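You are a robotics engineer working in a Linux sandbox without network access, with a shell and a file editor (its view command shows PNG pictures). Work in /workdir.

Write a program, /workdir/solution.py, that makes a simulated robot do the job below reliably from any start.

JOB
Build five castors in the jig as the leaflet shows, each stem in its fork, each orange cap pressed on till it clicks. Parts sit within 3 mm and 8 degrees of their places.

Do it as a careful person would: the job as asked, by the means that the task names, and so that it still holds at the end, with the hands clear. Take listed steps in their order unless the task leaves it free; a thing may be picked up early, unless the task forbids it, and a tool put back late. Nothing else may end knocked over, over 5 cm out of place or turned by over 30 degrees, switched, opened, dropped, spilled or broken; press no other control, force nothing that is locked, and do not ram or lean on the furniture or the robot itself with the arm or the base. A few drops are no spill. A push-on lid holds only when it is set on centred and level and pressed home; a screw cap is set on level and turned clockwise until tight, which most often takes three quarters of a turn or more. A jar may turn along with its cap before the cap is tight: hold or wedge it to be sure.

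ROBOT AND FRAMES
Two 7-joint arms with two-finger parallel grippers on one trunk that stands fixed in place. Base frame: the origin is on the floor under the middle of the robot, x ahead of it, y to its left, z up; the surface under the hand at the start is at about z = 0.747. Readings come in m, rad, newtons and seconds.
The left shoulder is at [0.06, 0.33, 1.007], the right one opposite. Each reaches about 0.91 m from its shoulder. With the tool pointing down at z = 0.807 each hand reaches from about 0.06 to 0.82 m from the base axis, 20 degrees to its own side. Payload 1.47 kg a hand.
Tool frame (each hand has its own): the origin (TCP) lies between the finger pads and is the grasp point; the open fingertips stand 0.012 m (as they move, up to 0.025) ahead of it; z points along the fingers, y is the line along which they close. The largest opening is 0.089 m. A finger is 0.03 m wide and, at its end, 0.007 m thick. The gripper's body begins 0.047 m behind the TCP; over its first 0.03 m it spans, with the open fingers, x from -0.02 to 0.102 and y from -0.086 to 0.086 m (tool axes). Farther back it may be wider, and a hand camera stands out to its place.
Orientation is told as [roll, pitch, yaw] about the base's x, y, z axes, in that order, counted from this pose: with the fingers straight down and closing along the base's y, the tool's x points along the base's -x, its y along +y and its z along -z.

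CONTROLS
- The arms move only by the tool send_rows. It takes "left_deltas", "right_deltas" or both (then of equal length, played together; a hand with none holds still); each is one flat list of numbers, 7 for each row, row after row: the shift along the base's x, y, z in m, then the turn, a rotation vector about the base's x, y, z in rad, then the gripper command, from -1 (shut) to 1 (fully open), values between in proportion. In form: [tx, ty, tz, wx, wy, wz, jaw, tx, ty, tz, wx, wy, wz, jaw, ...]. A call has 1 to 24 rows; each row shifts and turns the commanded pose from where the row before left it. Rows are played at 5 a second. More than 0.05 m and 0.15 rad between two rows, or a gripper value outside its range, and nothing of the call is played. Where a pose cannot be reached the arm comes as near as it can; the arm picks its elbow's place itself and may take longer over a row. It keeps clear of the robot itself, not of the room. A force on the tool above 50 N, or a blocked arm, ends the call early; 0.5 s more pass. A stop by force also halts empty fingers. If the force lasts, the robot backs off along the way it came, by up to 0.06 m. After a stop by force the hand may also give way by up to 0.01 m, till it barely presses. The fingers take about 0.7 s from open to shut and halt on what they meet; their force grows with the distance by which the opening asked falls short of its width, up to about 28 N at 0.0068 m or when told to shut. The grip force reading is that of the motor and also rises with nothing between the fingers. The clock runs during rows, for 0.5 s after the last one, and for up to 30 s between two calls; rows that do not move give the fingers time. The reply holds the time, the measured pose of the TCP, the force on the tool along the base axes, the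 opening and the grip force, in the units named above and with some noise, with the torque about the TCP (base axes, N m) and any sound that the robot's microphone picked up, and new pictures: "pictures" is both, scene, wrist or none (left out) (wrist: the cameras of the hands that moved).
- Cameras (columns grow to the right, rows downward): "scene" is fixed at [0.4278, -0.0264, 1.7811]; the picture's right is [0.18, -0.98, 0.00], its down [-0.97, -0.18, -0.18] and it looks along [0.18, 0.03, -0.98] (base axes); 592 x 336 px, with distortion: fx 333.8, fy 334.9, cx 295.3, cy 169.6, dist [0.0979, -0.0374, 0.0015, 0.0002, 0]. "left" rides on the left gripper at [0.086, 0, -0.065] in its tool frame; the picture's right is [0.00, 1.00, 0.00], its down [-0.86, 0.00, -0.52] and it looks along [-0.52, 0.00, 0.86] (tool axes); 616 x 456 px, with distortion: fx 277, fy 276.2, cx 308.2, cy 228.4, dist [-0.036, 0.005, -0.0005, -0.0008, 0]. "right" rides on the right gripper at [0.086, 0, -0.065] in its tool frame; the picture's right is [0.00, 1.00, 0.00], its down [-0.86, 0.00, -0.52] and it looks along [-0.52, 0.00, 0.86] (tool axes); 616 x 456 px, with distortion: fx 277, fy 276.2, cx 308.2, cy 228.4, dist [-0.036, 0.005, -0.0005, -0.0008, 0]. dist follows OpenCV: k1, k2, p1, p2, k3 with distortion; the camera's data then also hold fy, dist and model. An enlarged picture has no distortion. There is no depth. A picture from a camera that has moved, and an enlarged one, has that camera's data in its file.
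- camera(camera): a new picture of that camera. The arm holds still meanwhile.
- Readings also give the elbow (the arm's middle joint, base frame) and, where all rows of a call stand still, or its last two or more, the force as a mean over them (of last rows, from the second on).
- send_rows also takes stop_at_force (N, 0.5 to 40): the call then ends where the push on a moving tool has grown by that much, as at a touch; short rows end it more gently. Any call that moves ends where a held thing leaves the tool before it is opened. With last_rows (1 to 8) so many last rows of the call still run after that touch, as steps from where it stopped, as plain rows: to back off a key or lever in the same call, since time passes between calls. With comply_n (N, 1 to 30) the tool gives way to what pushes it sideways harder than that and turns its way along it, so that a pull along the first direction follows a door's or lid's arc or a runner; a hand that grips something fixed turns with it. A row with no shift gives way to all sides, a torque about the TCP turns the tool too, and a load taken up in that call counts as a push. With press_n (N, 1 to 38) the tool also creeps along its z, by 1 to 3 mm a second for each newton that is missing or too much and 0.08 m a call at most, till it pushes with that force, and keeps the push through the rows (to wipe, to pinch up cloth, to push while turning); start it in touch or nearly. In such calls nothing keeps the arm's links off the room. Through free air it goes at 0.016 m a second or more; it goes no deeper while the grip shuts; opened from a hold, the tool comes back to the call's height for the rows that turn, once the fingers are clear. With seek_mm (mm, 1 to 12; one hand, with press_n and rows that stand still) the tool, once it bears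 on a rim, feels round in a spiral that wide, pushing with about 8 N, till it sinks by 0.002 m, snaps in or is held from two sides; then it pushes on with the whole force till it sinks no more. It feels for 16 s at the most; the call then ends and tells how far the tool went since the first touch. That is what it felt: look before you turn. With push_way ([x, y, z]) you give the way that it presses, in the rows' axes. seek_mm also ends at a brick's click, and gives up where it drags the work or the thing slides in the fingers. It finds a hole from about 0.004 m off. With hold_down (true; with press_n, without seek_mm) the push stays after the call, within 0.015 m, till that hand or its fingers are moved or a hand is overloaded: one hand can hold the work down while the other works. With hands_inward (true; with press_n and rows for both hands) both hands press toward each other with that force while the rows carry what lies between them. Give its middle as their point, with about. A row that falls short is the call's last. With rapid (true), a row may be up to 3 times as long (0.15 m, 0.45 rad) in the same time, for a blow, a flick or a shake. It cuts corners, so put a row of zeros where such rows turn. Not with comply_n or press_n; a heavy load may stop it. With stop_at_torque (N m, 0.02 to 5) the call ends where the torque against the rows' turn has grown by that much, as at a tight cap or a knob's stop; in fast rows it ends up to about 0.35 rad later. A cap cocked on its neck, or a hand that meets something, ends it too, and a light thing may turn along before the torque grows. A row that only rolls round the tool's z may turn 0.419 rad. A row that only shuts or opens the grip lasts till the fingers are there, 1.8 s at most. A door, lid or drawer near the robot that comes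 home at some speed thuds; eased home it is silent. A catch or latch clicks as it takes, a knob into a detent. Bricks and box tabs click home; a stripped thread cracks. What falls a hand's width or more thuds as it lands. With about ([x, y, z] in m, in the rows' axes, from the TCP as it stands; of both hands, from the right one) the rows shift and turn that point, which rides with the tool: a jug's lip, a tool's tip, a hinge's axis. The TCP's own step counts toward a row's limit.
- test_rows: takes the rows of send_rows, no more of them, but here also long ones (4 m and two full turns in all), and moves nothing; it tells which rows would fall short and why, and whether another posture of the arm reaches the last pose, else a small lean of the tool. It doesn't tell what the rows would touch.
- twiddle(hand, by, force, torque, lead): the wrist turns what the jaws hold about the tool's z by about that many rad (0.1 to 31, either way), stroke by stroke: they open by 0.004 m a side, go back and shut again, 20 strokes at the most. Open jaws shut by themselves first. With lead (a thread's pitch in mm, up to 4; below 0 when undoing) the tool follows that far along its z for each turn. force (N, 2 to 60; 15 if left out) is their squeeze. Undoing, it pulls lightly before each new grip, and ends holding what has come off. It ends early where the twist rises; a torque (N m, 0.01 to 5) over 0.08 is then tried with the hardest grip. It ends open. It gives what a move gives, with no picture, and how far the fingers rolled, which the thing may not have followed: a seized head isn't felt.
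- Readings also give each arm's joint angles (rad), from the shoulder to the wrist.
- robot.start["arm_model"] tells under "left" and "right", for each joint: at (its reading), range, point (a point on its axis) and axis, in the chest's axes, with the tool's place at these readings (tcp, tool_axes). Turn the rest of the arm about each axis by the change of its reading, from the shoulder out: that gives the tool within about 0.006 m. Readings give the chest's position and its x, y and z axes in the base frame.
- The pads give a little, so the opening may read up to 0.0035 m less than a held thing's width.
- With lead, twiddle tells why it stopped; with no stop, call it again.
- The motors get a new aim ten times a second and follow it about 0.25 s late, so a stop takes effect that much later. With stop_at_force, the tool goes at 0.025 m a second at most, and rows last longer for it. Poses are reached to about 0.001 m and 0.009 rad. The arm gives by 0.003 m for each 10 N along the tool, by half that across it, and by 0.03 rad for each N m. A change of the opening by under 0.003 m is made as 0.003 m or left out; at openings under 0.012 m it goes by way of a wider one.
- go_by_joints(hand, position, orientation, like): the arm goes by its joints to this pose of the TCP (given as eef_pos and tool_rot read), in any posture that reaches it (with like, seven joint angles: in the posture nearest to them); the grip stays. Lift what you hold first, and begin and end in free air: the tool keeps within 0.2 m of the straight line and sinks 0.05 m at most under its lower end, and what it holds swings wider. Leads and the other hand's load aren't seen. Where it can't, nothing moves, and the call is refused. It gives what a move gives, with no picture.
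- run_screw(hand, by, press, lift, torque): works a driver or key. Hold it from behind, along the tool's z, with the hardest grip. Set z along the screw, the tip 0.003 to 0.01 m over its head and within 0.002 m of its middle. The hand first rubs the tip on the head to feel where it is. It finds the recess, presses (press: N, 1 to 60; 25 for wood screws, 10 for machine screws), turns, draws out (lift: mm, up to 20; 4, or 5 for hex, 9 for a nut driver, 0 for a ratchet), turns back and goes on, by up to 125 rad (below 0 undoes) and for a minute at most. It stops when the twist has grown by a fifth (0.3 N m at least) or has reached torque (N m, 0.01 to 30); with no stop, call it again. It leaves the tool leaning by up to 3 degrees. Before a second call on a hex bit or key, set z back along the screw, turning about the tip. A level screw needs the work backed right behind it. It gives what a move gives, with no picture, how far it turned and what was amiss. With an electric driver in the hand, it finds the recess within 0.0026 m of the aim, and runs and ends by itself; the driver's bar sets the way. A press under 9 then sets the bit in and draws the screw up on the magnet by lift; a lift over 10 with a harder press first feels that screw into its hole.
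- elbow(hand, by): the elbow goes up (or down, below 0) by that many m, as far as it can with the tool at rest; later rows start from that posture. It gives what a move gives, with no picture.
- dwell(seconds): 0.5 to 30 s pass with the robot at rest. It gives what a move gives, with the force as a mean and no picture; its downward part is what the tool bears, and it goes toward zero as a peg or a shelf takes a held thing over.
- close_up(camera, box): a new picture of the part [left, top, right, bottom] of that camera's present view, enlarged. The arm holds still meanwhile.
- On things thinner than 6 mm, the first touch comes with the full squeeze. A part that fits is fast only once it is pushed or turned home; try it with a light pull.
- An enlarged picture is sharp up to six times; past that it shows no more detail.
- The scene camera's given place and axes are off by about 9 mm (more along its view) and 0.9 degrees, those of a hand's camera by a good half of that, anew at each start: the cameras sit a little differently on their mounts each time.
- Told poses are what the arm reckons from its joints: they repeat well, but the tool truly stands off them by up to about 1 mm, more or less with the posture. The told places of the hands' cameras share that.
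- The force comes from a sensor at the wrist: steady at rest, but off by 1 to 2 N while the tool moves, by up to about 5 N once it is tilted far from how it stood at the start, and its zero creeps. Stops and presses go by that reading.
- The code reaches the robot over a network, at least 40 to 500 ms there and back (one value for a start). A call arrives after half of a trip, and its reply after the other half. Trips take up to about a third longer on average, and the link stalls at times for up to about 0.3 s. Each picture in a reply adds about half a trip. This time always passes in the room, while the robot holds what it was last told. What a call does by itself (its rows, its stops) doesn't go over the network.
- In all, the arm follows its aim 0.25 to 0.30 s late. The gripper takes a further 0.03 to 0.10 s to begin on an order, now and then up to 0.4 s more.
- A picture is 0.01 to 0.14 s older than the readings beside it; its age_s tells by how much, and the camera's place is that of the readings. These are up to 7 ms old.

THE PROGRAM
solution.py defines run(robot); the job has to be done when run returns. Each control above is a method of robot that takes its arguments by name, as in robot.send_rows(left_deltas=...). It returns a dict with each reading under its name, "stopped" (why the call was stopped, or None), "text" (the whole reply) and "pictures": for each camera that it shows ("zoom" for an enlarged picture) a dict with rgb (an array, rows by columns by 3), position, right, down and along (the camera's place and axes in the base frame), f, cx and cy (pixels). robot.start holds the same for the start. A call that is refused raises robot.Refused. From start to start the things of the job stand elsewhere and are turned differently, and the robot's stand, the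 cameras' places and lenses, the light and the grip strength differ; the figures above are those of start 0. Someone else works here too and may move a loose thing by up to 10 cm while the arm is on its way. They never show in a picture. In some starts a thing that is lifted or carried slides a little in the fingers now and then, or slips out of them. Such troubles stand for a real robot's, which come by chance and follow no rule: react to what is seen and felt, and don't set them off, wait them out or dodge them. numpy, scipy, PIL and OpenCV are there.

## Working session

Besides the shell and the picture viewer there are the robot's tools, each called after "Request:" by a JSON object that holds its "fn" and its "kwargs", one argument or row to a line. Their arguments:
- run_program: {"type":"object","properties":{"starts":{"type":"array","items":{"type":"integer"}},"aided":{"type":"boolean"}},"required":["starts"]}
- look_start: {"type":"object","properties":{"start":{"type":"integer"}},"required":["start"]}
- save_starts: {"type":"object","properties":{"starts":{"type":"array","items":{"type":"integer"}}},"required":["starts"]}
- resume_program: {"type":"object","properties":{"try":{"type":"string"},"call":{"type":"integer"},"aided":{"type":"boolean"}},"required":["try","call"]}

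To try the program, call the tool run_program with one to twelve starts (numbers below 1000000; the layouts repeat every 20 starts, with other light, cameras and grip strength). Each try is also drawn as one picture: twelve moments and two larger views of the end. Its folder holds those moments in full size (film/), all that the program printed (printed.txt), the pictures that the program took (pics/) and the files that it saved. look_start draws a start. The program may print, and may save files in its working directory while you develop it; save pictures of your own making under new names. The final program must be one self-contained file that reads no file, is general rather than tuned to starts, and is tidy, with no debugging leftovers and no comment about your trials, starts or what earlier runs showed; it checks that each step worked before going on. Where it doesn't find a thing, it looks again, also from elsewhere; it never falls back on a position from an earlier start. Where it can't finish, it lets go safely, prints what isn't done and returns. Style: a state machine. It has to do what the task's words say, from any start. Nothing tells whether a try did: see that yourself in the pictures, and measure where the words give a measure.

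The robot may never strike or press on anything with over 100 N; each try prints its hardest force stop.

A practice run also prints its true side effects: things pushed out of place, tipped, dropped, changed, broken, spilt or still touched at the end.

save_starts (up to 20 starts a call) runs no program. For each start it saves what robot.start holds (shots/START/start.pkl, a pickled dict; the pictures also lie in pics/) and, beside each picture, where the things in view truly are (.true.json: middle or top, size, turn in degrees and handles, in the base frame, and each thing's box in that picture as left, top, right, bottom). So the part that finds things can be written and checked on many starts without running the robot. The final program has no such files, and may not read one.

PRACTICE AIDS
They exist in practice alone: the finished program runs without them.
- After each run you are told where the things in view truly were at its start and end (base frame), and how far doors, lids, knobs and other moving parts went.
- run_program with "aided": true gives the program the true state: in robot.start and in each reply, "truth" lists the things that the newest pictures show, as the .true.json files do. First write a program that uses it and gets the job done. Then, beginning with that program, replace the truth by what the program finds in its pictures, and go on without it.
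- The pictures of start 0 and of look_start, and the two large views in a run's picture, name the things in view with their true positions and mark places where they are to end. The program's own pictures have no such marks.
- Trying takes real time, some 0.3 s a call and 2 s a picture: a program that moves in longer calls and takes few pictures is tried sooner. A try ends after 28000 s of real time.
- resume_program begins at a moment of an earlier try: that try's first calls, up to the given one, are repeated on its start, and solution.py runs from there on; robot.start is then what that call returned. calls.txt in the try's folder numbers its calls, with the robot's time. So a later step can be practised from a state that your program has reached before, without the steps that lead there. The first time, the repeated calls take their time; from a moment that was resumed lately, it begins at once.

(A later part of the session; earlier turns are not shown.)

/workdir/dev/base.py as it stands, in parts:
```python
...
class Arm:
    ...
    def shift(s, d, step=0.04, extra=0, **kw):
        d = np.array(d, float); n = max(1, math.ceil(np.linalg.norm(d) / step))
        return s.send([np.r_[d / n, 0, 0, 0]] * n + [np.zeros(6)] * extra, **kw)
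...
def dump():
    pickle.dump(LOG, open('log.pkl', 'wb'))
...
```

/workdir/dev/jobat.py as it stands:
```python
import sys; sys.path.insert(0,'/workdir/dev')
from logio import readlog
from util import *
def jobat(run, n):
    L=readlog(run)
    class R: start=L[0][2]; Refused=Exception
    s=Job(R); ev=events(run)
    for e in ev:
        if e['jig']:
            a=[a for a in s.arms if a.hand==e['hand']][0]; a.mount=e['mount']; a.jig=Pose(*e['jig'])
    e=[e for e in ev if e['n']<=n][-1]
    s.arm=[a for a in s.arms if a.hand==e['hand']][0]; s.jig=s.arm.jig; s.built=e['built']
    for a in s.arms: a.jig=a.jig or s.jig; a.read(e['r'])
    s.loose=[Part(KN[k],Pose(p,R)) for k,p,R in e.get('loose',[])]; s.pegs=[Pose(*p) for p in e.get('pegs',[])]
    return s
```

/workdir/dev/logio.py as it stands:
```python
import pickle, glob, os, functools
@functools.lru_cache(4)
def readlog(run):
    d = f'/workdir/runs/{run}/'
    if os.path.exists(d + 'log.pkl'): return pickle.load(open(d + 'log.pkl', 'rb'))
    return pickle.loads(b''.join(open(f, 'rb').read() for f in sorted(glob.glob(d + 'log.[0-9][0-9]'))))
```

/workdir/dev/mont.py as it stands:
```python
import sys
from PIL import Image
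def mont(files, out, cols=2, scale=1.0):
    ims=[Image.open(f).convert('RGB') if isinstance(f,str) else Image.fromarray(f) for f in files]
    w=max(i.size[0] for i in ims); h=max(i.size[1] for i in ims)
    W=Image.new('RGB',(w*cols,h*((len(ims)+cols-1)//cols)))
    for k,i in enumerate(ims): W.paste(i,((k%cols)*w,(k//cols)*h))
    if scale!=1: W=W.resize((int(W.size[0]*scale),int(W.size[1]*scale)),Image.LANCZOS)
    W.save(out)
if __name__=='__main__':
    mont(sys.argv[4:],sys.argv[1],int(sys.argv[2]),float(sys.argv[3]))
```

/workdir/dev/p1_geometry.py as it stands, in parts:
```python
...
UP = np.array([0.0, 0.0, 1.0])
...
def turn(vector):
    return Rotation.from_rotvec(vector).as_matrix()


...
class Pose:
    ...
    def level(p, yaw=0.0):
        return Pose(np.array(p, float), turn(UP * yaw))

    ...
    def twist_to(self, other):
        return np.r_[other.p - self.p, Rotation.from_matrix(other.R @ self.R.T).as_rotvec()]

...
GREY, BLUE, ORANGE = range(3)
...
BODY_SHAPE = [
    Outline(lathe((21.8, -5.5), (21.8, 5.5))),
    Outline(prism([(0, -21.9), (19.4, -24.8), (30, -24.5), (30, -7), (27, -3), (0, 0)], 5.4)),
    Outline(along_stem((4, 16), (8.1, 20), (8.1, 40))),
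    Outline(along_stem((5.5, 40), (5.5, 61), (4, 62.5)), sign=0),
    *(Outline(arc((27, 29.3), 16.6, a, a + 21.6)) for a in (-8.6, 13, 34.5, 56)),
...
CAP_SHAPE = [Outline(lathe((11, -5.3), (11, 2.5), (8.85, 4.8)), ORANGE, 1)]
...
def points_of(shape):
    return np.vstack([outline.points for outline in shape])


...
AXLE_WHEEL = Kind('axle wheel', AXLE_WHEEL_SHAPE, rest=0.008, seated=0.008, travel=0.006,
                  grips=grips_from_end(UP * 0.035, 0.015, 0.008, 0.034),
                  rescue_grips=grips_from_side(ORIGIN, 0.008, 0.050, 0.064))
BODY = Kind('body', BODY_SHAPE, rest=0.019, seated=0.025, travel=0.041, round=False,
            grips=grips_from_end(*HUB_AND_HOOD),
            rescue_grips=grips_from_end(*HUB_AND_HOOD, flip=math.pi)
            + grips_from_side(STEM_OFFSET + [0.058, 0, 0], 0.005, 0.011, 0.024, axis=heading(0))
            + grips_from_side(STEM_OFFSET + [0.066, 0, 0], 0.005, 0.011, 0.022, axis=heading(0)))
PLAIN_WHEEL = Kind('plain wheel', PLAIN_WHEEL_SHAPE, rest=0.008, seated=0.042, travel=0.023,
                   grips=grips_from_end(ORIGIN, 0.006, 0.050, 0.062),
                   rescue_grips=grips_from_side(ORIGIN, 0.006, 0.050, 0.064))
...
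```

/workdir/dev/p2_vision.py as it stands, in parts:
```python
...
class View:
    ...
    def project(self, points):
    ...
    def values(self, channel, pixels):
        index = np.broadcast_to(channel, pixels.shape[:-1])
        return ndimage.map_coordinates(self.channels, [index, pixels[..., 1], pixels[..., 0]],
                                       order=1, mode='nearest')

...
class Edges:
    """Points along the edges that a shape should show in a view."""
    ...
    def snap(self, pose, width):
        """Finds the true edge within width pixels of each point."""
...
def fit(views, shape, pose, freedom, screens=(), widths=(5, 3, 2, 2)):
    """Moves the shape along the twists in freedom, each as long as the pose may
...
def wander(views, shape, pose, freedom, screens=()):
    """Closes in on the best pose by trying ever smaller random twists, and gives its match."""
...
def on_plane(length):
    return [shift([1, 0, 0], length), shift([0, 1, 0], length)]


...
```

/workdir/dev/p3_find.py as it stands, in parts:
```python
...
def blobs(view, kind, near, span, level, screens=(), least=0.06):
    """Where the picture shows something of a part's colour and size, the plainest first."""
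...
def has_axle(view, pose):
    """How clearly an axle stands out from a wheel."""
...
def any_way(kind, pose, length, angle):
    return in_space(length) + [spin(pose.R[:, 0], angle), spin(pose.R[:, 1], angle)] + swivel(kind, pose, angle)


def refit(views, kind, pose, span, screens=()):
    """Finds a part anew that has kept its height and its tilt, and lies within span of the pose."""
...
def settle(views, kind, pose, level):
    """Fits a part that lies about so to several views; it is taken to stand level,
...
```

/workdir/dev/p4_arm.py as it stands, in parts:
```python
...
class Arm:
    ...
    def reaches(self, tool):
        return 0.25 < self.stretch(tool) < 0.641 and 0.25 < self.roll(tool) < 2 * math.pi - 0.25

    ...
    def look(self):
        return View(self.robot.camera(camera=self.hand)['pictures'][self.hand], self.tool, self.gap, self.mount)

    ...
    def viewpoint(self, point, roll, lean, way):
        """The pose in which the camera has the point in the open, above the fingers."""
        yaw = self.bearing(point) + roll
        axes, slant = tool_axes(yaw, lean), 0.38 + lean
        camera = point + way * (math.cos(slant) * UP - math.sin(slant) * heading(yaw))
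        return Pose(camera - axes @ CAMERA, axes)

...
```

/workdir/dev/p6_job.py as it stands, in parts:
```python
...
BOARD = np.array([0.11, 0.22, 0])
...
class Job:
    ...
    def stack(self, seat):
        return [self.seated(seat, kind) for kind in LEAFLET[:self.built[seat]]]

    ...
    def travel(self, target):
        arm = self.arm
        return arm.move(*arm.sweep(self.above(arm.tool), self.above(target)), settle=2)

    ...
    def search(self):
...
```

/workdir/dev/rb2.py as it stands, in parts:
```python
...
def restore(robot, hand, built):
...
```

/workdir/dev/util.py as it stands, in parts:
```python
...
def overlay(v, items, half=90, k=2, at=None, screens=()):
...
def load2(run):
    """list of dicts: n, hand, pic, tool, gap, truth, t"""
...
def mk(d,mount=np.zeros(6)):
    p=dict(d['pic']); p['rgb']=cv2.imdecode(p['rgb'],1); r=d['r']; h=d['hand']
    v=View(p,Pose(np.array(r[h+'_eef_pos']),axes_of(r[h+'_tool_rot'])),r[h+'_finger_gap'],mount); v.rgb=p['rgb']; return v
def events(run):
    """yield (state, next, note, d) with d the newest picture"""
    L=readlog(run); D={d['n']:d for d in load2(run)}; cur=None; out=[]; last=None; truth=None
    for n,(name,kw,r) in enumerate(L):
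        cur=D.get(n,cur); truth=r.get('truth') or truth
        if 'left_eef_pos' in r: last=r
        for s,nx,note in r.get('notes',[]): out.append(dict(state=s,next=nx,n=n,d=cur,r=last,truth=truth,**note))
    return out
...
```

```bash
cd /workdir; grep -v "^   #" runs/016_start35/out.txt | cut -c1-260
```

```text
plain wheel 0
  t0 [-0.5 -0.5|27.3] 4N[0.2 0.2|21.4] P7[0.3 0.2|12.1] OK 
  t1 [0.2 -0.3|40.1] [0.3 0.6|35.2] [-0.3 -0.8|30.8] [0.4 0.1|28.9] [-0.3 0.5|25.2] 4N[0.3 -0.2|16.2] OK 
  t2 [-0.5 0.1|39.3] [0.8 -0.4|35.5] [-0.4 0.5|30.9] [0.1 0.1|27.6] [0.1 0.3|25.3] 4N[0.2 -0.9|21.5] P7[0.2 -1.1|21.4] C7[-0.8 0.4|16.2] OK 
  t3 off[ 0.6 -1.1] [0.4 0.2|38.8] [0.5 -1.3|34.8] [0.6 -0.9|31.2] [0.7 -1.1|28.1] [0.5 -1.1|25.6] 4N[0.7 -1.2|22.4] P7[0.9 -1.5|22.4] C7[-0.5 0.3|17.9] OK 
#5 Lp0 s0.93 sh21.2>-0.2 v0.91
plain wheel 3
  t0 [0.8 -0.2|27.4] 4N[0.0 0.2|15.8] OK 
  t1 [0.3 0.5|38.8] [-0.1 -1.1|35.4] [0.5 0.6|30.4] [-0.1 0.3|28.9] [-0.9 -0.6|24.3] 4N[0.5 -0.3|22.0] P7[0.7 0.7|16.7] OK 
  t2 [0.9 0.2|39.0] [-0.5 -0.4|36.2] [0.8 0.6|30.1] [-1.1 -0.1|27.7] [0.1 -0.6|25.9] 4N[0.1 0.4|15.4] OK 
  t3 off[-0.4  1.1] [1.2 -0.7|41.3] [-0.2 1.5|35.1] [-0.9 0.1|30.7] [-0.8 2.5|26.9] [-0.2 0.0|27.0] 4N[-0.2 1.2|16.0] OK 
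#58 Lp3 s0.91 sh21.9>2.0 v0.92
plain wheel 1
  t0 [0.2 0.2|27.1] 4N[0.3 0.2|14.9] OK 
  t1 [0.2 0.4|38.9] [0.3 0.5|35.4] [0.5 -0.4|30.9] [-0.8 -0.1|27.6] [0.4 -0.3|25.5] 4N[-0.2 0.5|16.7] OK 
  t2 [0.0 -0.6|38.4] [0.6 0.4|35.0] [-0.5 -0.4|31.2] [0.3 0.7|27.6] [-0.1 -0.3|25.4] 4N[0.4 -0.1|16.0] OK 
  t3 off[-1.2  0.1] [0.3 -0.4|40.1] [-1.0 0.4|35.2] [-1.3 -0.7|31.2] [-1.0 0.8|27.4] [-1.4 0.7|25.0] 4N[-1.5 0.1|16.2] OK 
#107 Lp1 s0.91 sh0.2 v0.87
plain wheel 4
  t0 [-0.5 -0.6|28.0] 4N[0.3 0.1|20.8] P7[-0.4 0.3|15.1] OK 
  t1 [0.4 0.5|37.9] [-0.4 -0.6|34.9] [0.1 0.6|31.3] [-0.1 0.4|27.8] [0.4 -0.5|25.7] 4N[-0.7 0.2|15.9] OK 
  t2 [-0.3 0.2|38.9] [0.8 -0.3|35.2] [-0.3 0.2|30.8] [-0.3 -0.1|27.7] [-0.3 0.0|25.5] 4N[0.4 -0.5|21.6] P7[0.3 -0.7|20.9] C7[-0.4 -0.1|12.7] OK 
  t3 off[-1.2 -0.1] [-0.9 0.3|38.5] [-1.0 -0.6|35.0] [-0.9 0.5|31.0] [-1.2 -1.2|27.3] [-1.7 0.2|26.3] 4N[-1.3 0.1|16.0] OK 
#154 Lp4 s0.90 sh21.5>1.7 v0.92
plain wheel 2
  t0 [-0.4 -0.0|27.1] 4N[-0.3 0.1|16.0] OK 
  t1 [-0.3 -0.3|38.7] [1.5 -0.2|35.7] [-1.0 0.5|30.2] [0.1 0.1|27.9] [0.3 0.1|26.0] 4N[0.1 -0.5|21.5] P7[-0.6 -0.2|17.2] OK 
  t2 [0.3 -0.3|39.4] [0.0 -0.3|35.2] [0.1 -0.2|30.9] [0.1 -0.2|27.7] [0.1 -0.1|25.8] 4N[-0.2 0.0|15.7] OK 
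  t3 off[-1.2  0.3] [0.5 -0.4|39.3] [-1.5 0.8|34.6] [-0.6 0.1|31.0] [-1.9 0.6|27.9] [-0.5 0.1|25.9] 4N[-1.8 0.1|15.6] OK 
#205 Lp2 l0.22 s0.86 sh0.0 v0.90
cap 2
  t0 [0.2 0.4|11.5] 4N[0.4 0.3|5.5] P7[0.6 0.7|5.6] C7[-0.9 -1.1|1.5] OK 
  t1 [0.8 0.8|24.1] [-0.4 -0.3|18.6] [-0.1 -0.1|14.2] [-0.1 0.3|12.5] [0.5 0.2|10.4] 4N[-0.2 -0.2|5.3] P7[0.4 0.6|5.4] C7[-0.6 -0.4|1.3] OK 
  t2 [0.0 -0.1|22.3] [0.1 0.2|18.8] [-0.2 -0.4|15.7] [0.1 0.0|12.1] [-0.1 0.2|9.0] 4N[0.4 0.6|5.8] P7[0.6 0.8|5.7] C7[0.7 0.9|5.7] S2[-0.9 -0.4|0.7] OK 
  t3 off[-1.2 -0.1] [1.2 0.5|22.4] [-2.3 -0.5|19.4] [-0.3 0.2|14.9] [-1.6 -0.1|11.8] [-1.8 -0.0|9.5] 4N[-0.6 -0.4|4.1] P7[0.0 0.4|4.4] C7[-1.4 -0.2|1.2] OK 
#254 Rc2 s0.87 sl3.4 0.81/0.83 [ 0  1  0  0 -2  0] sh4.0>1.9 v0.59 F20 True
cap 4
  t0 [-0.2 -0.3|10.8] 4N[-0.0 -0.1|1.3] OK 
  t1 [1.1 0.8|24.4] [0.1 -0.4|19.6] [-0.6 -0.1|14.7] [1.0 0.6|12.8] [-0.4 -0.0|9.4] 4N[-0.1 -0.5|5.2] P7[0.9 0.2|5.1] C7[-0.7 -0.9|0.3] OK click
#315 Rc4 s0.99 v0.70 F0 True
cap 1
  t0 [0.0 -0.1|11.2] 4N[0.0 -0.3|5.2] P7[0.8 0.3|1.3] OK 
  t1 [0.6 0.0|23.8] [-0.3 0.7|18.6] [0.3 -0.9|15.8] [0.2 0.6|11.6] [-0.3 -0.2|9.8] 4N[0.0 0.1|1.5] OK 
  t2 [-0.1 -0.3|22.3] [-0.4 0.1|19.4] [0.7 -0.3|15.2] [-0.3 0.6|11.9] [0.7 -0.5|9.8] 4N[-0.2 0.5|5.8] P7[0.5 0.2|5.1] C7[-0.4 0.4|1.5] OK 
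  t3 off[ 0.9 -0.8] [-0.7 -0.0|22.3] [1.8 -1.3|19.2] [0.4 -0.5|14.6] [0.3 -0.9|12.3] [0.7 -0.7|9.1] 4N[0.7 -0.6|6.1] P7[1.5 -0.2|6.1] C7[-0.1 -1.2|2.2] OK 
#342 Rc1 s1.00 sh5.5>2.5 v0.60 F20 True
cap 3
  t0 [-0.6 0.3|11.5] 4N[0.8 0.3|5.3] P7[1.2 0.5|5.2] C7[-0.3 -0.2|0.2] OK click
#399 Rc3 s0.97 v0.51 F0 True
cap 0
  t0 [0.1 0.2|10.8] 4N[0.5 0.6|1.0] OK 
  t1 [0.3 -0.3|22.2] [0.1 0.0|19.0] [-0.3 0.6|15.5] [0.2 -0.1|11.2] [0.0 0.1|10.2] 4N[0.2 0.1|0.6] OK 
  t2 [0.4 0.1|21.9] [-0.6 0.0|19.5] [0.7 -0.5|15.3] [-0.6 0.5|11.4] [0.4 -0.3|10.3] 4N[0.1 0.7|0.4] OK 
  t3 off[ 0.4 -1.1] [0.7 0.8|23.8] [-0.7 -1.3|18.9] [0.8 -0.8|15.2] [0.7 -0.8|11.9] [-0.1 -1.9|9.9] 4N[1.2 0.2|0.6] OK 
#418 Rc0 l0.28 s0.92 sl4.2 0.76/0.77 [  -2    0    2    0 -142    0] sh0.2 v0.64 F30 True
```

```bash
cd /workdir && cat > dev/e8.py <<'E'

def run(robot):
    s = restore(robot, 'right', [1, 1, 2, 1, 1]); s.pegs.append(s.loose.pop([p.kind for p in s.loose].index(BODY)).pose)
    spot = np.array([0.595, -0.086, 0.77])
    s.search()
    for way in (0.2, 0.16):
        for roll, lean in ((1.6, -0.25), (0.4, -0.25), (0.4, 0.2), (1.6, 0.2), (2.8, 0.1), (4.0, 0.1), (5.2, 0.1)):
            t = s.arm.viewpoint(spot * [1, 1, 0] + UP * s.jig.p[2], roll, lean, way)
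            if s.arm.reaches(t): s.travel(t); s.arm.look()
E
python3 dev/rb2.py 015_start33 e8.py && sed -n '136,141p' runs/014_start33/calls.txt
```

```text
136 257.9 s close_up
137 259.5 s send_rows
138 262.3 s send_rows
139 263.9 s send_rows
140 266.2 s send_rows
141 266.4 s camera
```

Request:
{"fn": "resume_program", "kwargs": {
  "try": "014_start33",
  "call": 139,
  "aided": true
}}

```text
start 33: the program ran to its end; ended at 321 s after 31 calls; force stops 0; side effects: none; picture: runs/017_start33/film.png
truly, at the start (base frame, m): axle wheel middle [0.498, 0.164, 0.777], turned -88.0 degrees; castor body middle [0.496, -0.218, 0.767], turned -180.0 degrees; plain wheel middle [0.489, 0.249, 0.756], turned -86.0 degrees; axle wheel middle [0.586, 0.176, 0.777], turned -84.0 degrees; castor body middle [0.576, -0.218, 0.767], turned -180.0 degrees; plain wheel middle [0.573, 0.251, 0.756], turned -85.0 degrees; axle wheel middle [0.667, 0.177, 0.777], turned -91.0 degrees; castor body middle [0.656, -0.218, 0.767], turned -180.0 degrees; plain wheel middle [0.659, 0.248, 0.756], turned -93.0 degrees; axle wheel middle [0.745, 0.152, 0.777], turned -89.0 degrees; castor body middle [0.736, -0.218, 0.767], turned -180.0 degrees; plain wheel middle [0.735, 0.238, 0.756], turned -91.0 degrees; axle wheel middle [0.815, 0.163, 0.777], turned -90.0 degrees; castor body middle [0.816, -0.218, 0.767], turned -180.0 degrees; plain wheel middle [0.818, 0.245, 0.756], turned -91.0 degrees; axle cap middle [0.522, -0.293, 0.753], turned -107.0 degrees
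truly, at the end (base frame, m): axle wheel middle [0.505, -0.104, 0.781], turned -116.0 degrees; castor body middle [0.526, 0.067, 0.777], turned -90.0 degrees; plain wheel middle [0.489, 0.249, 0.756], turned -86.0 degrees; axle wheel middle [0.61, -0.062, 0.781], turned -107.0 degrees; castor body middle [0.589, -0.09, 0.779], turned -72.0 degrees; plain wheel middle [0.573, 0.251, 0.756], turned -85.0 degrees; axle wheel middle [0.505, -0.02, 0.781], turned -114.0 degrees; castor body middle [0.656, -0.218, 0.767], turned -180.0 degrees; plain wheel middle [0.659, 0.248, 0.756], turned -93.0 degrees; axle wheel middle [0.61, 0.023, 0.781], turned -105.0 degrees; castor body middle [0.736, -0.218, 0.767], turned -180.0 degrees; plain wheel middle [0.735, 0.238, 0.756], turned -91.0 degrees; axle wheel middle [0.505, 0.066, 0.781], turned -98.0 degrees; castor body middle [0.816, -0.218, 0.767], turned -180.0 degrees; plain wheel middle [0.818, 0.245, 0.756], turned -91.0 degrees; axle cap middle [0.522, -0.293, 0.753], turned -107.0 degrees
```

```bash
cd /workdir/dev && cat ../runs/017_start33/out.txt | cut -c1-200; python3 - <<'E'
from util import *
from PIL import Image
D=load2('017_start33'); e=events('017_start33')[0]; print([d['n'] for d in D])
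ims=[overlay(mk(d,e['mount']),[],half=100,k=1.8,at=np.array([.589,-.09,.775])) for d in D]
while len(ims)%4: ims.append(ims[0]*0)
Image.fromarray(np.vstack([np.hstack(ims[i:i+4]) for i in range(0,len(ims),4)])).save('/tmp/a.png')
E
```

```text
  search #2 bbbcccccppppp [[597, -86], [537, 40], [610, -62]] [('castor ', [0.589, -0.09, 0.779], 68)]
[2, 4, 6, 8, 10, 12, 14, 16, 19, 21, 23, 25, 27, 29, 31]
```

View /tmp/a.png

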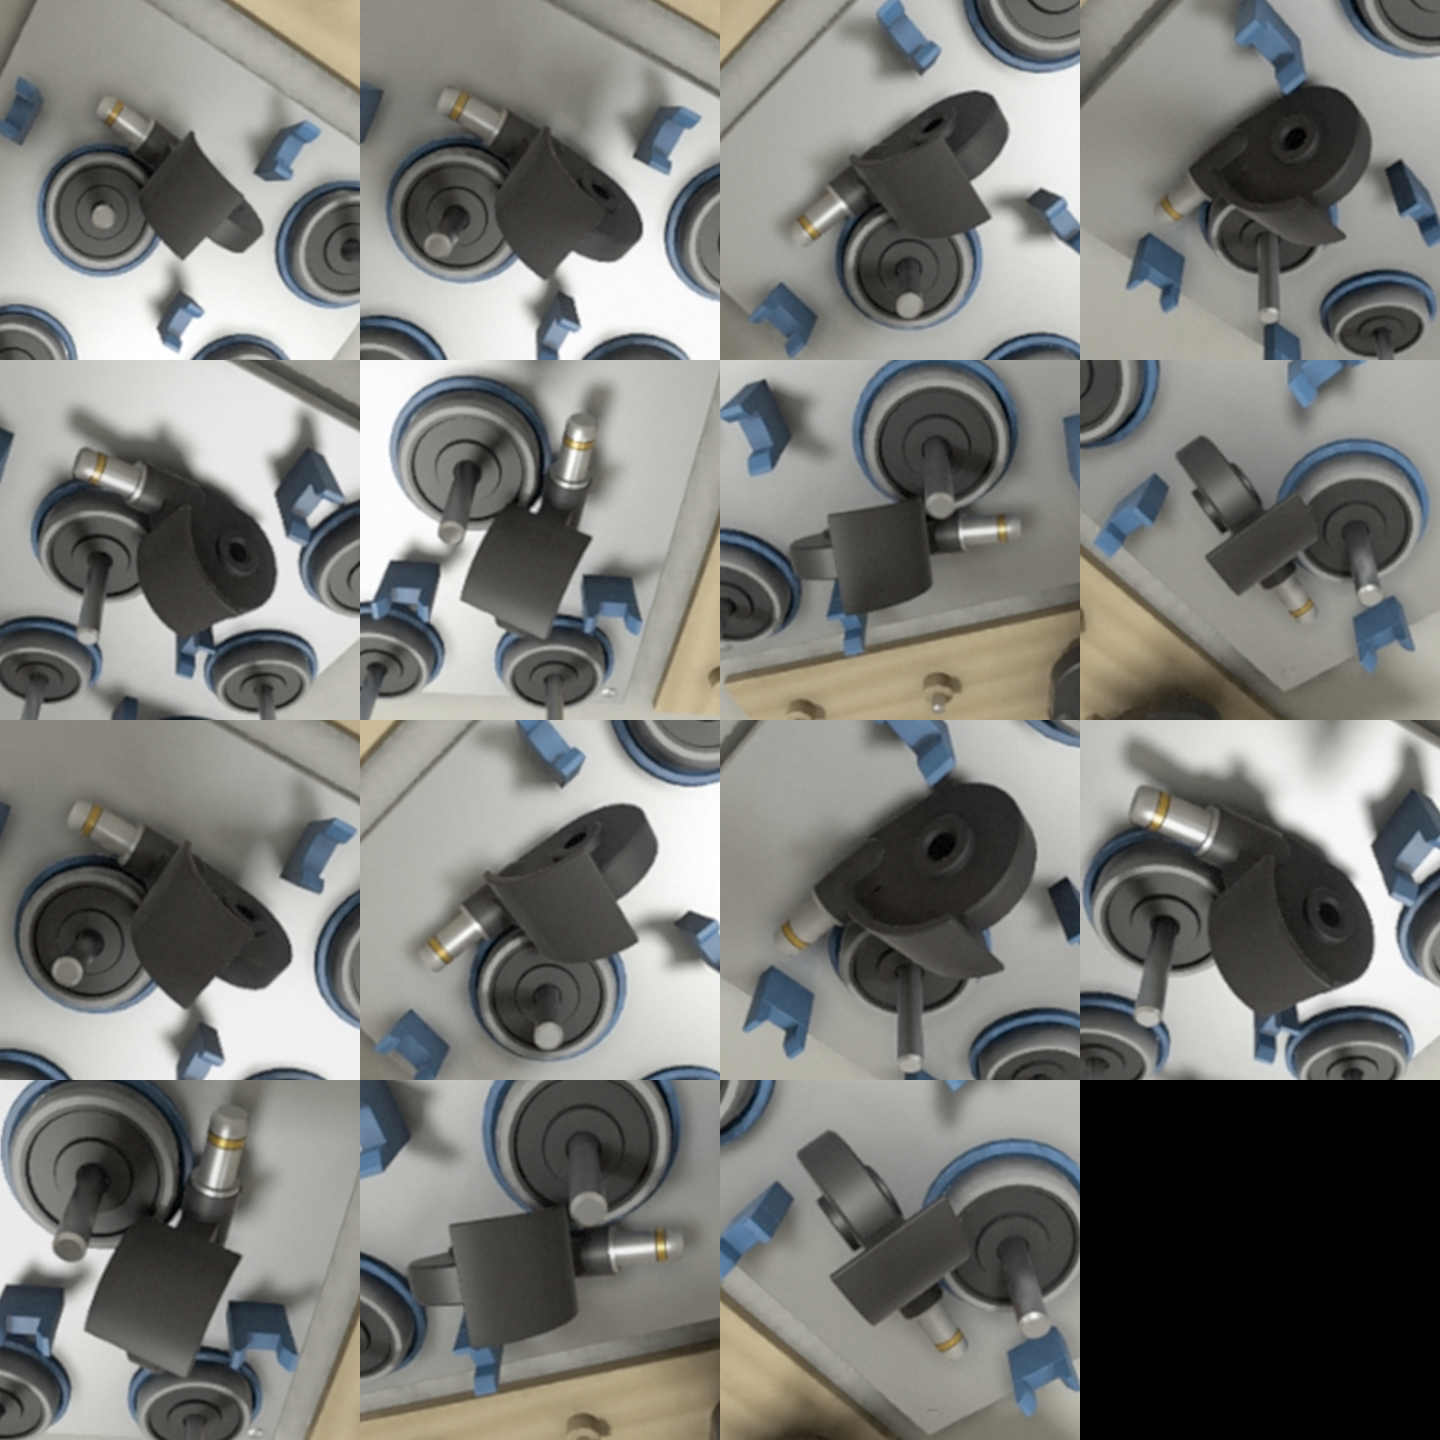

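```bash
cd /workdir/dev && cat > t20.py <<'E'
from jobat import *
from PIL import Image
from scipy.spatial import ConvexHull

def skin_and_shell(shape, count=90):
    solids = [o for o in shape if o.face is None and o.sign]
    points = points_of(solids)
    random = np.random.default_rng(0)
    trial = random.uniform(points.min(0) - 0.01, points.max(0) + 0.01, (8000, 3))
    planes = [ConvexHull(o.points).equations for o in solids]
    depth = np.min([(trial @ p[:, :3].T + p[:, 3]).max(1) for p in planes], 0)
    return trial[(-0.002 < depth) & (depth < 0)][:count], trial[(0.004 < depth) & (depth < 0.008)][:count]

def guesses(views, kind, spot, floor, lam=0.7, N=30000, keep=300, shape=None):
    step, half = 0.002, 45
    low = np.r_[spot[:2] - half * step, floor - 0.01]
    grid = low + step * np.stack(np.meshgrid(*map(np.arange, (2 * half, 2 * half, 55)), indexing='ij'), -1)
    darks = []
    for view in views:
        grey = np.log(view.values(GREY, view.project(grid)))
        dark, light = np.percentile(grey, [3, 70])
        darks.append(np.clip((light - grey) / (light - dark) * 1.4, 0, 1))
    hull = ndimage.gaussian_filter(np.min(darks, 0), 0.8).astype(np.float32)
    solid = hull.copy(); solid[:, :, :3] = -2
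    skin, shell = skin_and_shell(shape or kind.shape)
    middle = skin.mean(0); pts = ((np.vstack([skin, shell]) - middle) / step).astype(np.float32); n = len(skin)
    def score(p, R):
        cells = (pts @ R.transpose(0, 2, 1).astype(np.float32) + ((p - low) / step + 0.5)[:, None].astype(np.float32)).astype(int)
        flat = np.ravel_multi_index(np.moveaxis(cells, -1, 0), hull.shape, mode='clip')
        return solid.ravel()[flat[:, :n]].mean(1) - lam * hull.ravel()[flat[:, n:]].mean(1)
    random = np.random.default_rng(0)
    p = np.r_[spot[:2], floor + 0.025] + random.normal(0, 0.012, (N, 3)); R = Rotation.random(N, random_state=0).as_matrix()
    s = score(p, R)
    for k, spread in ((3000, 1), (3000, 1), (1000, 0.8), (1000, 0.6), (300, 0.5), (300, 0.4), (300, 0.3), (300,0.2)):
        best = np.argsort(-s)[:k]; p, R, s = p[best], R[best], s[best]
        for _ in range(8):
            q = p + random.normal(0, 0.004 * spread, p.shape); Q = turn(random.normal(0, 0.25 * spread, p.shape)) @ R
            t = score(q, Q); up = t > s
            p[up], R[up], s[up] = q[up], Q[up], t[up]
    out = []
    for i in np.argsort(-s):
        pose = Pose(p[i] - R[i] @ middle, R[i])
        if all(np.abs(pose(skin) - o(skin)).max() > 0.012 for o, _ in out): out.append((pose, s[i]))
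    return out[:16]

if __name__ == '__main__':
    run='017_start33'; D=load2(run); s=jobat(run,2); V=[mk(d,s.arm.mount) for d in D]
    views=[V[i] for i in (1,3,5,7)]
    t=time.time(); g=guesses(views,BODY,np.array([.597,-.086,.77]),s.level); print(time.time()-t)
    best=None
    for pose,sc in g:
        w,m=wander(views,BODY_SHAPE,pose,any_way(BODY,pose,0.003,0.12)); p=settle(views,BODY,w,s.level)
        print('%.2f'%sc,pose.p,np.degrees(pose.tilt).round(),'->','%.2f'%m,p.pose.p,np.degrees(p.pose.tilt).round(),'%.2f'%p.support, np.linalg.norm(pose.twist_to(p.pose)[3:]).round(2))
        if best is None or p.support>best.support: best=p
    print(time.time()-t); pickle.dump((best.pose.p,best.pose.R),open('/tmp/p33.pkl','wb'))
    ims=[overlay(v,[best.figure],half=100,k=1.8,at=np.array([.589,-.09,.775])) for v in V[:8]]
    Image.fromarray(np.vstack([np.hstack(ims[i:i+4]) for i in range(0,len(ims),4)])).save('/tmp/a.png')
E
OMP_NUM_THREADS=1 python3 t20.py
```

```text
0.9297688007354736
0.57 [ 0.571  -0.0896  0.7683] 68.0 -> 0.62 [ 0.5694 -0.089   0.7743] 68.0 0.81 0.02
0.57 [ 0.6026 -0.0761  0.774 ] 129.0 -> 0.24 [ 0.5999 -0.0747  0.7741] 121.0 0.28 0.16
0.57 [ 0.5868 -0.0811  0.7696] 108.0 -> 0.22 [ 0.5896 -0.0754  0.7677] 101.0 0.25 0.32
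0.57 [ 0.5817 -0.0783  0.7644] 103.0 -> 0.23 [ 0.5768 -0.0792  0.7602] 86.0 0.27 0.31
0.56 [ 0.5724 -0.0901  0.7653] 103.0 -> 0.39 [ 0.5695 -0.0882  0.7736] 106.0 0.38 0.11
0.56 [ 0.6015 -0.0727  0.7787] 116.0 -> 0.29 [ 0.6026 -0.078   0.7823] 110.0 0.28 0.23
0.56 [ 0.5727 -0.0907  0.7639] 101.0 -> 0.44 [ 0.5703 -0.0901  0.7695] 109.0 0.43 0.17
0.56 [ 0.5999 -0.0769  0.7778] 123.0 -> 0.30 [ 0.5993 -0.0756  0.7755] 141.0 0.30 0.41
0.55 [ 0.5957 -0.0753  0.7673] 117.0 -> 0.26 [ 0.6015 -0.0767  0.7808] 122.0 0.28 0.11
0.55 [ 0.5853 -0.0788  0.7666] 108.0 -> 0.24 [ 0.5851 -0.0817  0.7654] 96.0 0.30 0.33
0.55 [ 0.596  -0.0897  0.7667] 70.0 -> 0.25 [ 0.5932 -0.0867  0.7718] 77.0 0.30 0.18
0.55 [ 0.5885 -0.0719  0.7723] 121.0 -> 0.24 [ 0.5872 -0.0747  0.7738] 120.0 0.31 0.19
0.54 [ 0.5954 -0.0863  0.767 ] 73.0 -> 0.24 [ 0.5931 -0.0872  0.7682] 62.0 0.26 0.26
0.54 [ 0.5727 -0.0902  0.7707] 99.0 -> 0.42 [ 0.5695 -0.0889  0.7742] 113.0 0.43 0.26
0.54 [ 0.5951 -0.0895  0.7771] 113.0 -> 0.31 [ 0.5929 -0.0887  0.7733] 125.0 0.35 0.25
0.54 [ 0.5985 -0.0718  0.7835] 134.0 -> 0.28 [ 0.5995 -0.0759  0.7762] 141.0 0.27 0.3
8.090170621871948
```

View /tmp/a.png

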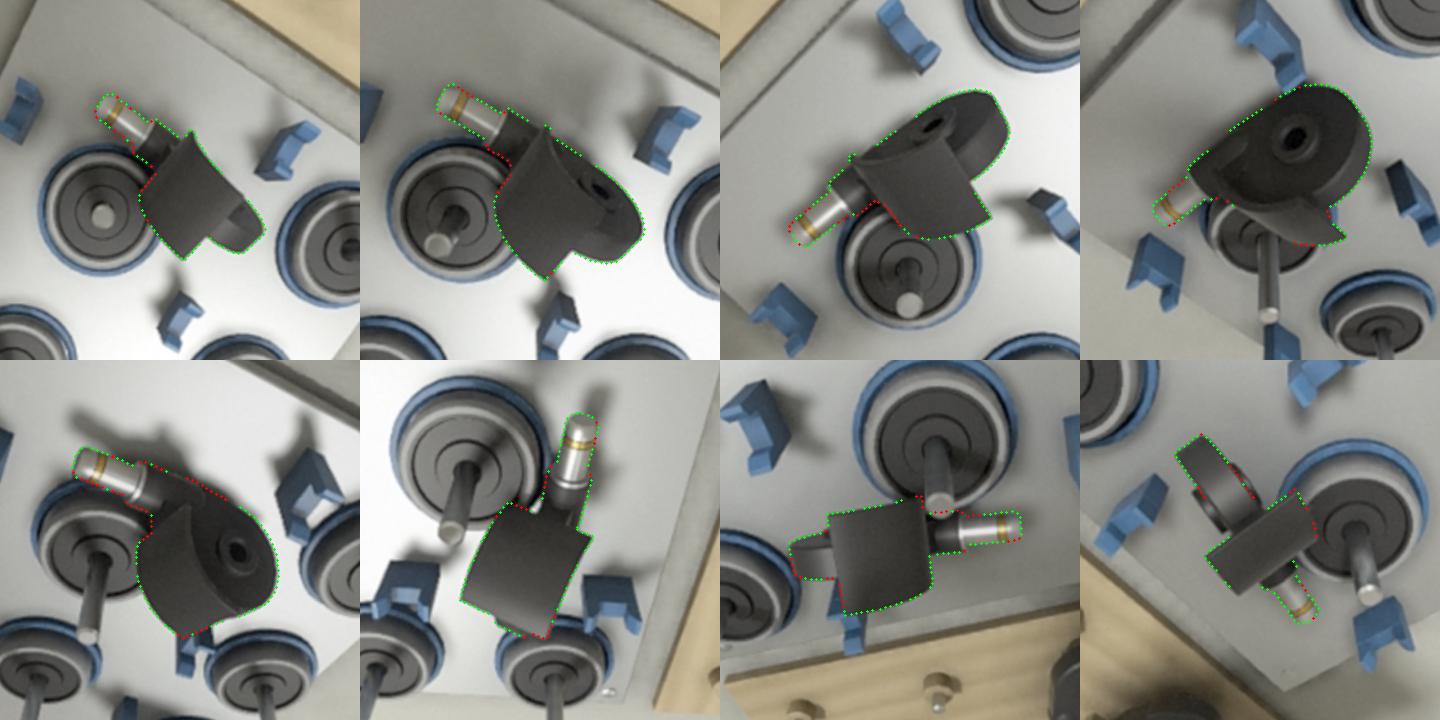

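```bash
cd /workdir/dev && cat > t21.py <<'E'
from jobat import *
from PIL import Image
ims=[]
for run in ('015_start34','015_start35','015_start33'):
    s=jobat(run,99); d=load2(run)[-1]; v=mk(d,s.arm.mount); pt=s.jig(BOARD)
    for spot in blobs(v,BODY,pt,0.24,s.level):
        w=refit([v],PLAIN_WHEEL,Pose.level([*spot[:2],s.level+.008]),0.016); a=refit([v],AXLE_WHEEL,w.pose,0.0015)
        if w.support>0.5: print(run[-2:],w.pose.p[:2].round(3),'%.2f %.2f ax%.2f'%(w.support,a.support,has_axle(v,w.pose)))
    ims.append(cv2.resize(v.rgb[20:330],None,fx=1.6,fy=1.6,interpolation=cv2.INTER_CUBIC))
Image.fromarray(np.vstack(ims)).save('/tmp/a.png')
E
python3 t21.py
```

```text
34 [0.814 0.164] 0.93 0.91 ax0.38
34 [0.661 0.244] 0.97 0.92 ax0.11
34 [0.808 0.239] 0.95 0.85 ax0.16
34 [0.737 0.229] 0.97 0.91 ax0.16
34 [0.576 0.221] 0.94 0.89 ax0.18
34 [0.743 0.16 ] 0.86 0.87 ax0.73
34 [0.585 0.153] 0.92 0.90 ax1.08
34 [0.501 0.169] 0.85 0.91 ax0.66
34 [0.663 0.166] 0.93 0.92 ax2.22
34 [0.496 0.239] 0.97 0.87 ax0.14
35 [0.815 0.164] 0.85 0.85 ax0.31
35 [0.586 0.238] 0.97 0.91 ax0.25
35 [0.664 0.242] 0.94 0.90 ax0.11
35 [0.814 0.244] 0.84 0.77 ax0.13
35 [0.747 0.243] 0.86 0.82 ax0.21
35 [0.739 0.167] 0.77 0.82 ax0.97
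35 [0.663 0.152] 0.96 0.95 ax2.03
35 [0.574 0.159] 0.83 0.89 ax1.11
35 [0.499 0.166] 0.74 0.88 ax0.78
35 [0.499 0.242] 0.83 0.77 ax0.11
33 [0.814 0.165] 0.91 0.93 ax0.40
33 [0.734 0.239] 0.99 0.92 ax0.21
33 [0.659 0.248] 0.97 0.91 ax0.18
33 [0.816 0.246] 0.85 0.80 ax0.11
33 [0.572 0.251] 0.94 0.87 ax0.20
33 [0.744 0.154] 0.90 0.92 ax0.60
33 [0.498 0.165] 0.87 0.91 ax0.65
33 [0.587 0.177] 0.83 0.79 ax1.26
33 [0.667 0.178] 0.96 0.94 ax2.37
33 [0.489 0.249] 0.93 0.83 ax0.05
```

View /tmp/a.png

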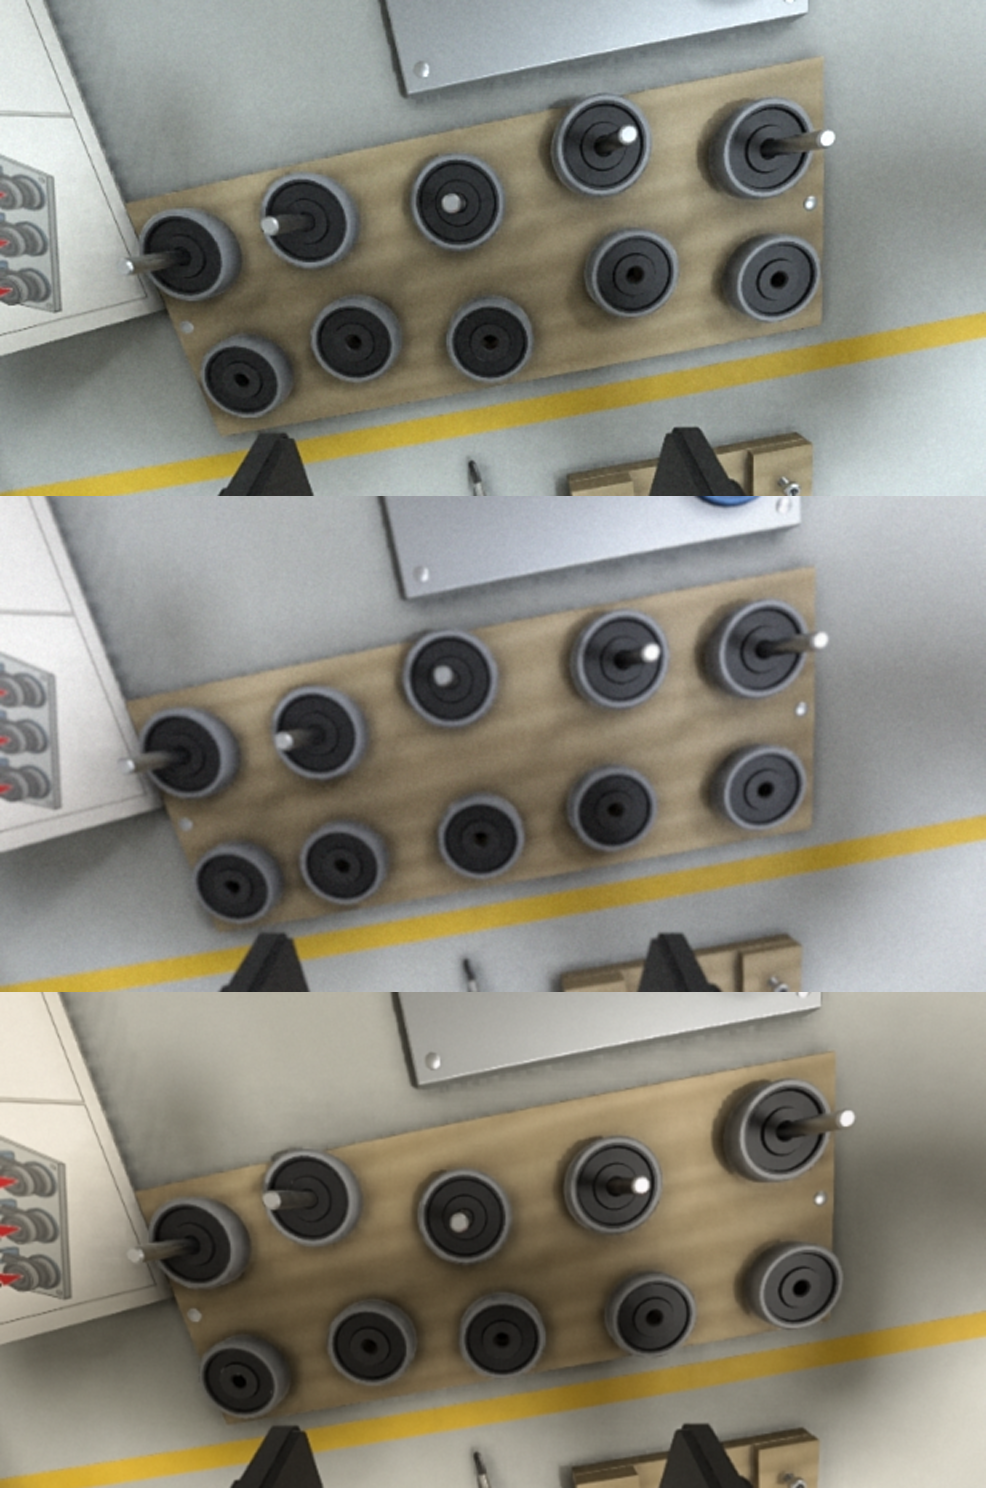

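```bash
cd /workdir/dev && cat > t22.py <<'E'
from jobat import *
from PIL import Image
run='016_start35'; ims=[]; D={d['n']:d for d in load2(run)}
for e in events(run):
    if e['kind']=='cap' and e['state'] in('release','approach','carry'):
        d=e['d']; 
        if e['state']=='carry':
            d=D[e['n']-1]; v=mk(d,e['mount']); pose=v.tool@Pose(*e['held']); ims.append(overlay(v,[(CAP_SHAPE,pose)],half=80,k=1.5)); continue
        v=mk(d,e['mount']); pose=Pose(*e['pose'])
        ed=Edges(v,CAP_SHAPE,pose).snap(pose,3); print(e['state'],np.percentile(ed.offset,[10,50,90]).round(2))
        ims.append(overlay(v,[(CAP_SHAPE,pose)],half=40,k=3))
while len(ims)%6: ims.append(ims[0]*0)
Image.fromarray(np.vstack([np.hstack(ims[i:i+6]) for i in range(0,len(ims),6)])).save('/tmp/a.png')
E
python3 t22.py
```

```text
approach [-1.23 -0.27  0.17]
release [-0.02  0.98  2.81]
approach [-0.97 -0.21  0.32]
release [-1.08  0.14  2.87]
approach [-0.89 -0.38  0.25]
release [-0.44  0.46  3.14]
approach [-1.05 -0.18  0.35]
release [-3.77  0.15  2.73]
approach [-1.28 -0.46  0.22]
release [-0.14  0.61  2.62]
```

View /tmp/a.png

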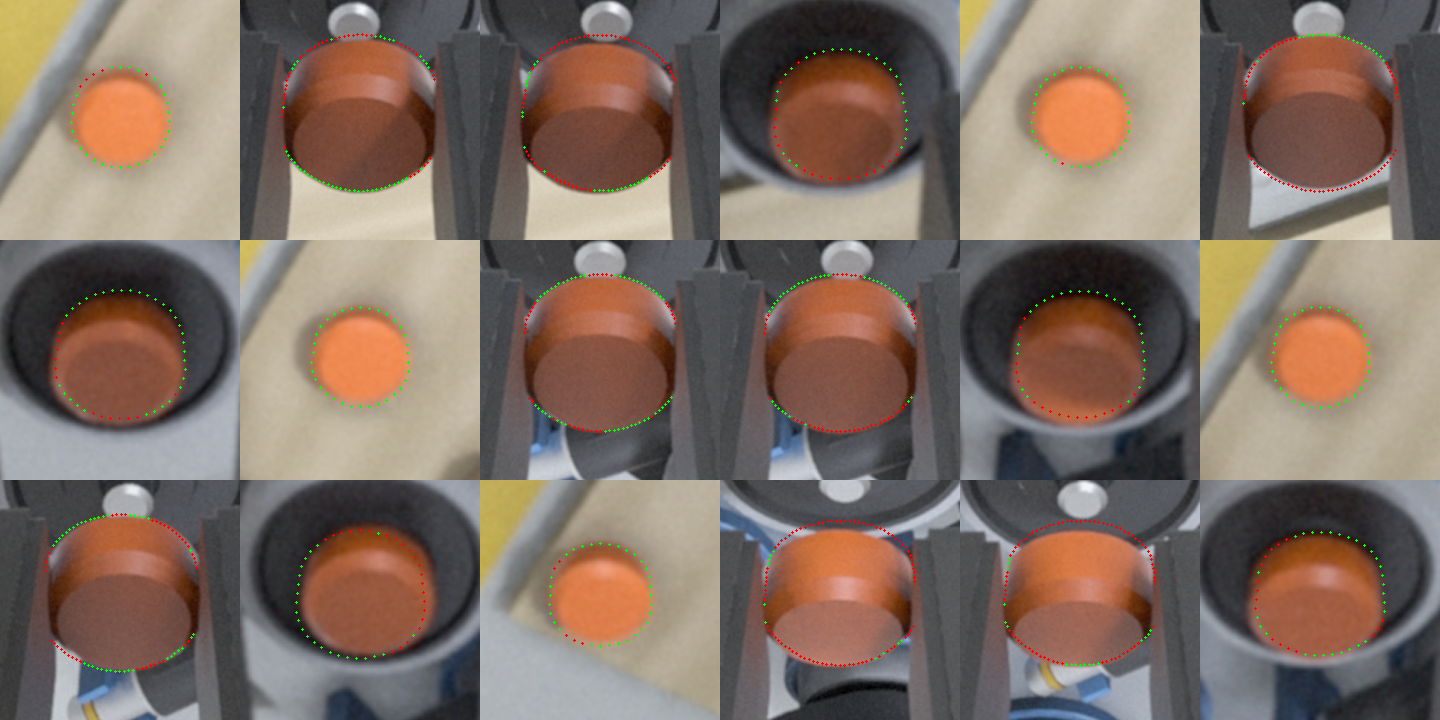

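```bash
cd /workdir/dev && cat > t23.py <<'E'
from jobat import *
from PIL import Image
data=[]
for run in ('016_start35','008_start22','007_start0'):
    try: D={d['n']:d for d in load2(run)}; ev=events(run)
    except Exception as x: print(run,x); continue
    for e in ev:
        if e['kind']=='cap' and e['state'] in('release','approach','carry'):
            if e['state']=='carry':
                if e['held'] is None or e['n']-1 not in D: continue
                v=mk(D[e['n']-1],e['mount']); pose=v.tool@Pose(*e['held'])
            else: v=mk(e['d'],e['mount']); pose=Pose(*e['pose'])
            data.append((run,e['state'],v,pose))
print(len(data),set(d[0] for d in data))
for name,fn in (('k0',lambda r,g,b:(r-g)/(r+g)),('k60',lambda r,g,b:1.3*(r-g)/(r+g+60)),('k150',lambda r,g,b:1.75*(r-g)/(r+g+150)),('k400',lambda r,g,b:3*(r-g)/(r+g+400)),
   ('blur',lambda r,g,b:(r-g)/cv2.GaussianBlur(r+g,(0,0),4))):
    res={}
    for run,st,v,pose in data:
        r,g,b=cv2.split(cv2.GaussianBlur(v.rgb.astype(np.float32),(0,0),0.6)+6); v.channels[2]=fn(r,g,b)
        f=fit([v],CAP_SHAPE,pose,on_plane(0.002)+[shift(UP,0.0005)],widths=(8,5,3,3) if st=='carry' else (5,3,2,2)); ed=Edges(v,CAP_SHAPE,f.pose).snap(f.pose,3)
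        res.setdefault((run[:3],st),[]).append((f.support,np.mean(ed.offset),np.std(ed.offset)))
    print(name,*['%s%s %s'%(*k,np.round(np.mean(x,0),2)) for k,x in res.items()],sep='\n    ')
E
python3 t23.py
```

```text
18 {'016_start35'}
k0
    016approach [0.98 0.07 0.43]
    016carry [ 0.78 -0.61  1.44]
    016release [0.95 0.06 0.51]
k60
    016approach [0.98 0.07 0.42]
    016carry [ 0.8  -0.6   1.39]
    016release [0.97 0.06 0.42]
k150
    016approach [0.99 0.06 0.42]
    016carry [ 0.81 -0.59  1.36]
    016release [0.98 0.03 0.37]
k400
    016approach [0.98 0.06 0.44]
    016carry [ 0.8  -0.59  1.4 ]
    016release [1.   0.02 0.29]
blur
    016approach [0.96 0.   0.52]
    016carry [ 0.8  -0.63  1.45]
    016release [1.   0.01 0.23]
```

```bash
cd /workdir/dev && sed -i 's/np.std(ed.offset)))/np.std(ed.offset),1e3*(f.pose.p[2]-pose.p[2])))/' t23.py && python3 t23.py | grep -v carry; python3 - <<'E'
from jobat import *
run='016_start35'
for e in events(run):
    if e['kind']=='cap' and e['state'] in('release',): print(e['pose'][0], e['jig'][0], [t['centre'] for t in e['truth'] if 'cap' in t['name']], e['d']['r']['right_eef_pos'], e['d']['pic']['age_s'] if 'age_s' in e['d']['pic'] else '')
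E
```

```text
18 {'016_start35'}
k0
    016approach [ 0.98  0.07  0.43 -4.7 ]
    016release [0.95 0.06 0.51 8.23]
k60
    016approach [ 0.98  0.07  0.42 -5.27]
    016release [0.97 0.06 0.42 6.3 ]
k150
    016approach [ 0.99  0.06  0.42 -5.88]
    016release [0.98 0.03 0.37 4.91]
k400
    016approach [ 0.98  0.06  0.44 -6.97]
    016release [1.   0.02 0.29 3.41]
blur
    016approach [ 0.96  0.    0.52 -7.27]
    016release [1.   0.01 0.23 3.78]
[0.5044 0.0648 0.8078] [ 0.5469 -0.0199  0.7523] [[0.505, 0.065, 0.809]] [0.5096, 0.0617, 0.8452] 0.056
[0.6084 0.0216 0.8078] [ 0.5469 -0.0199  0.7523] [[0.506, 0.065, 0.808]] [0.6095, 0.0235, 0.8502] 0.046
[ 0.5041 -0.0197  0.8078] [ 0.5469 -0.0199  0.7523] [[0.506, 0.065, 0.808]] [0.502, -0.0264, 0.8454] 0.024
[ 0.6111 -0.0627  0.8078] [ 0.5469 -0.0199  0.7523] [[0.506, 0.065, 0.808]] [0.6103, -0.0616, 0.8505] 0.04
[ 0.5042 -0.1048  0.8078] [ 0.5469 -0.0199  0.7523] [[0.506, 0.065, 0.808]] [0.5031, -0.1075, 0.8517] 0.052
```

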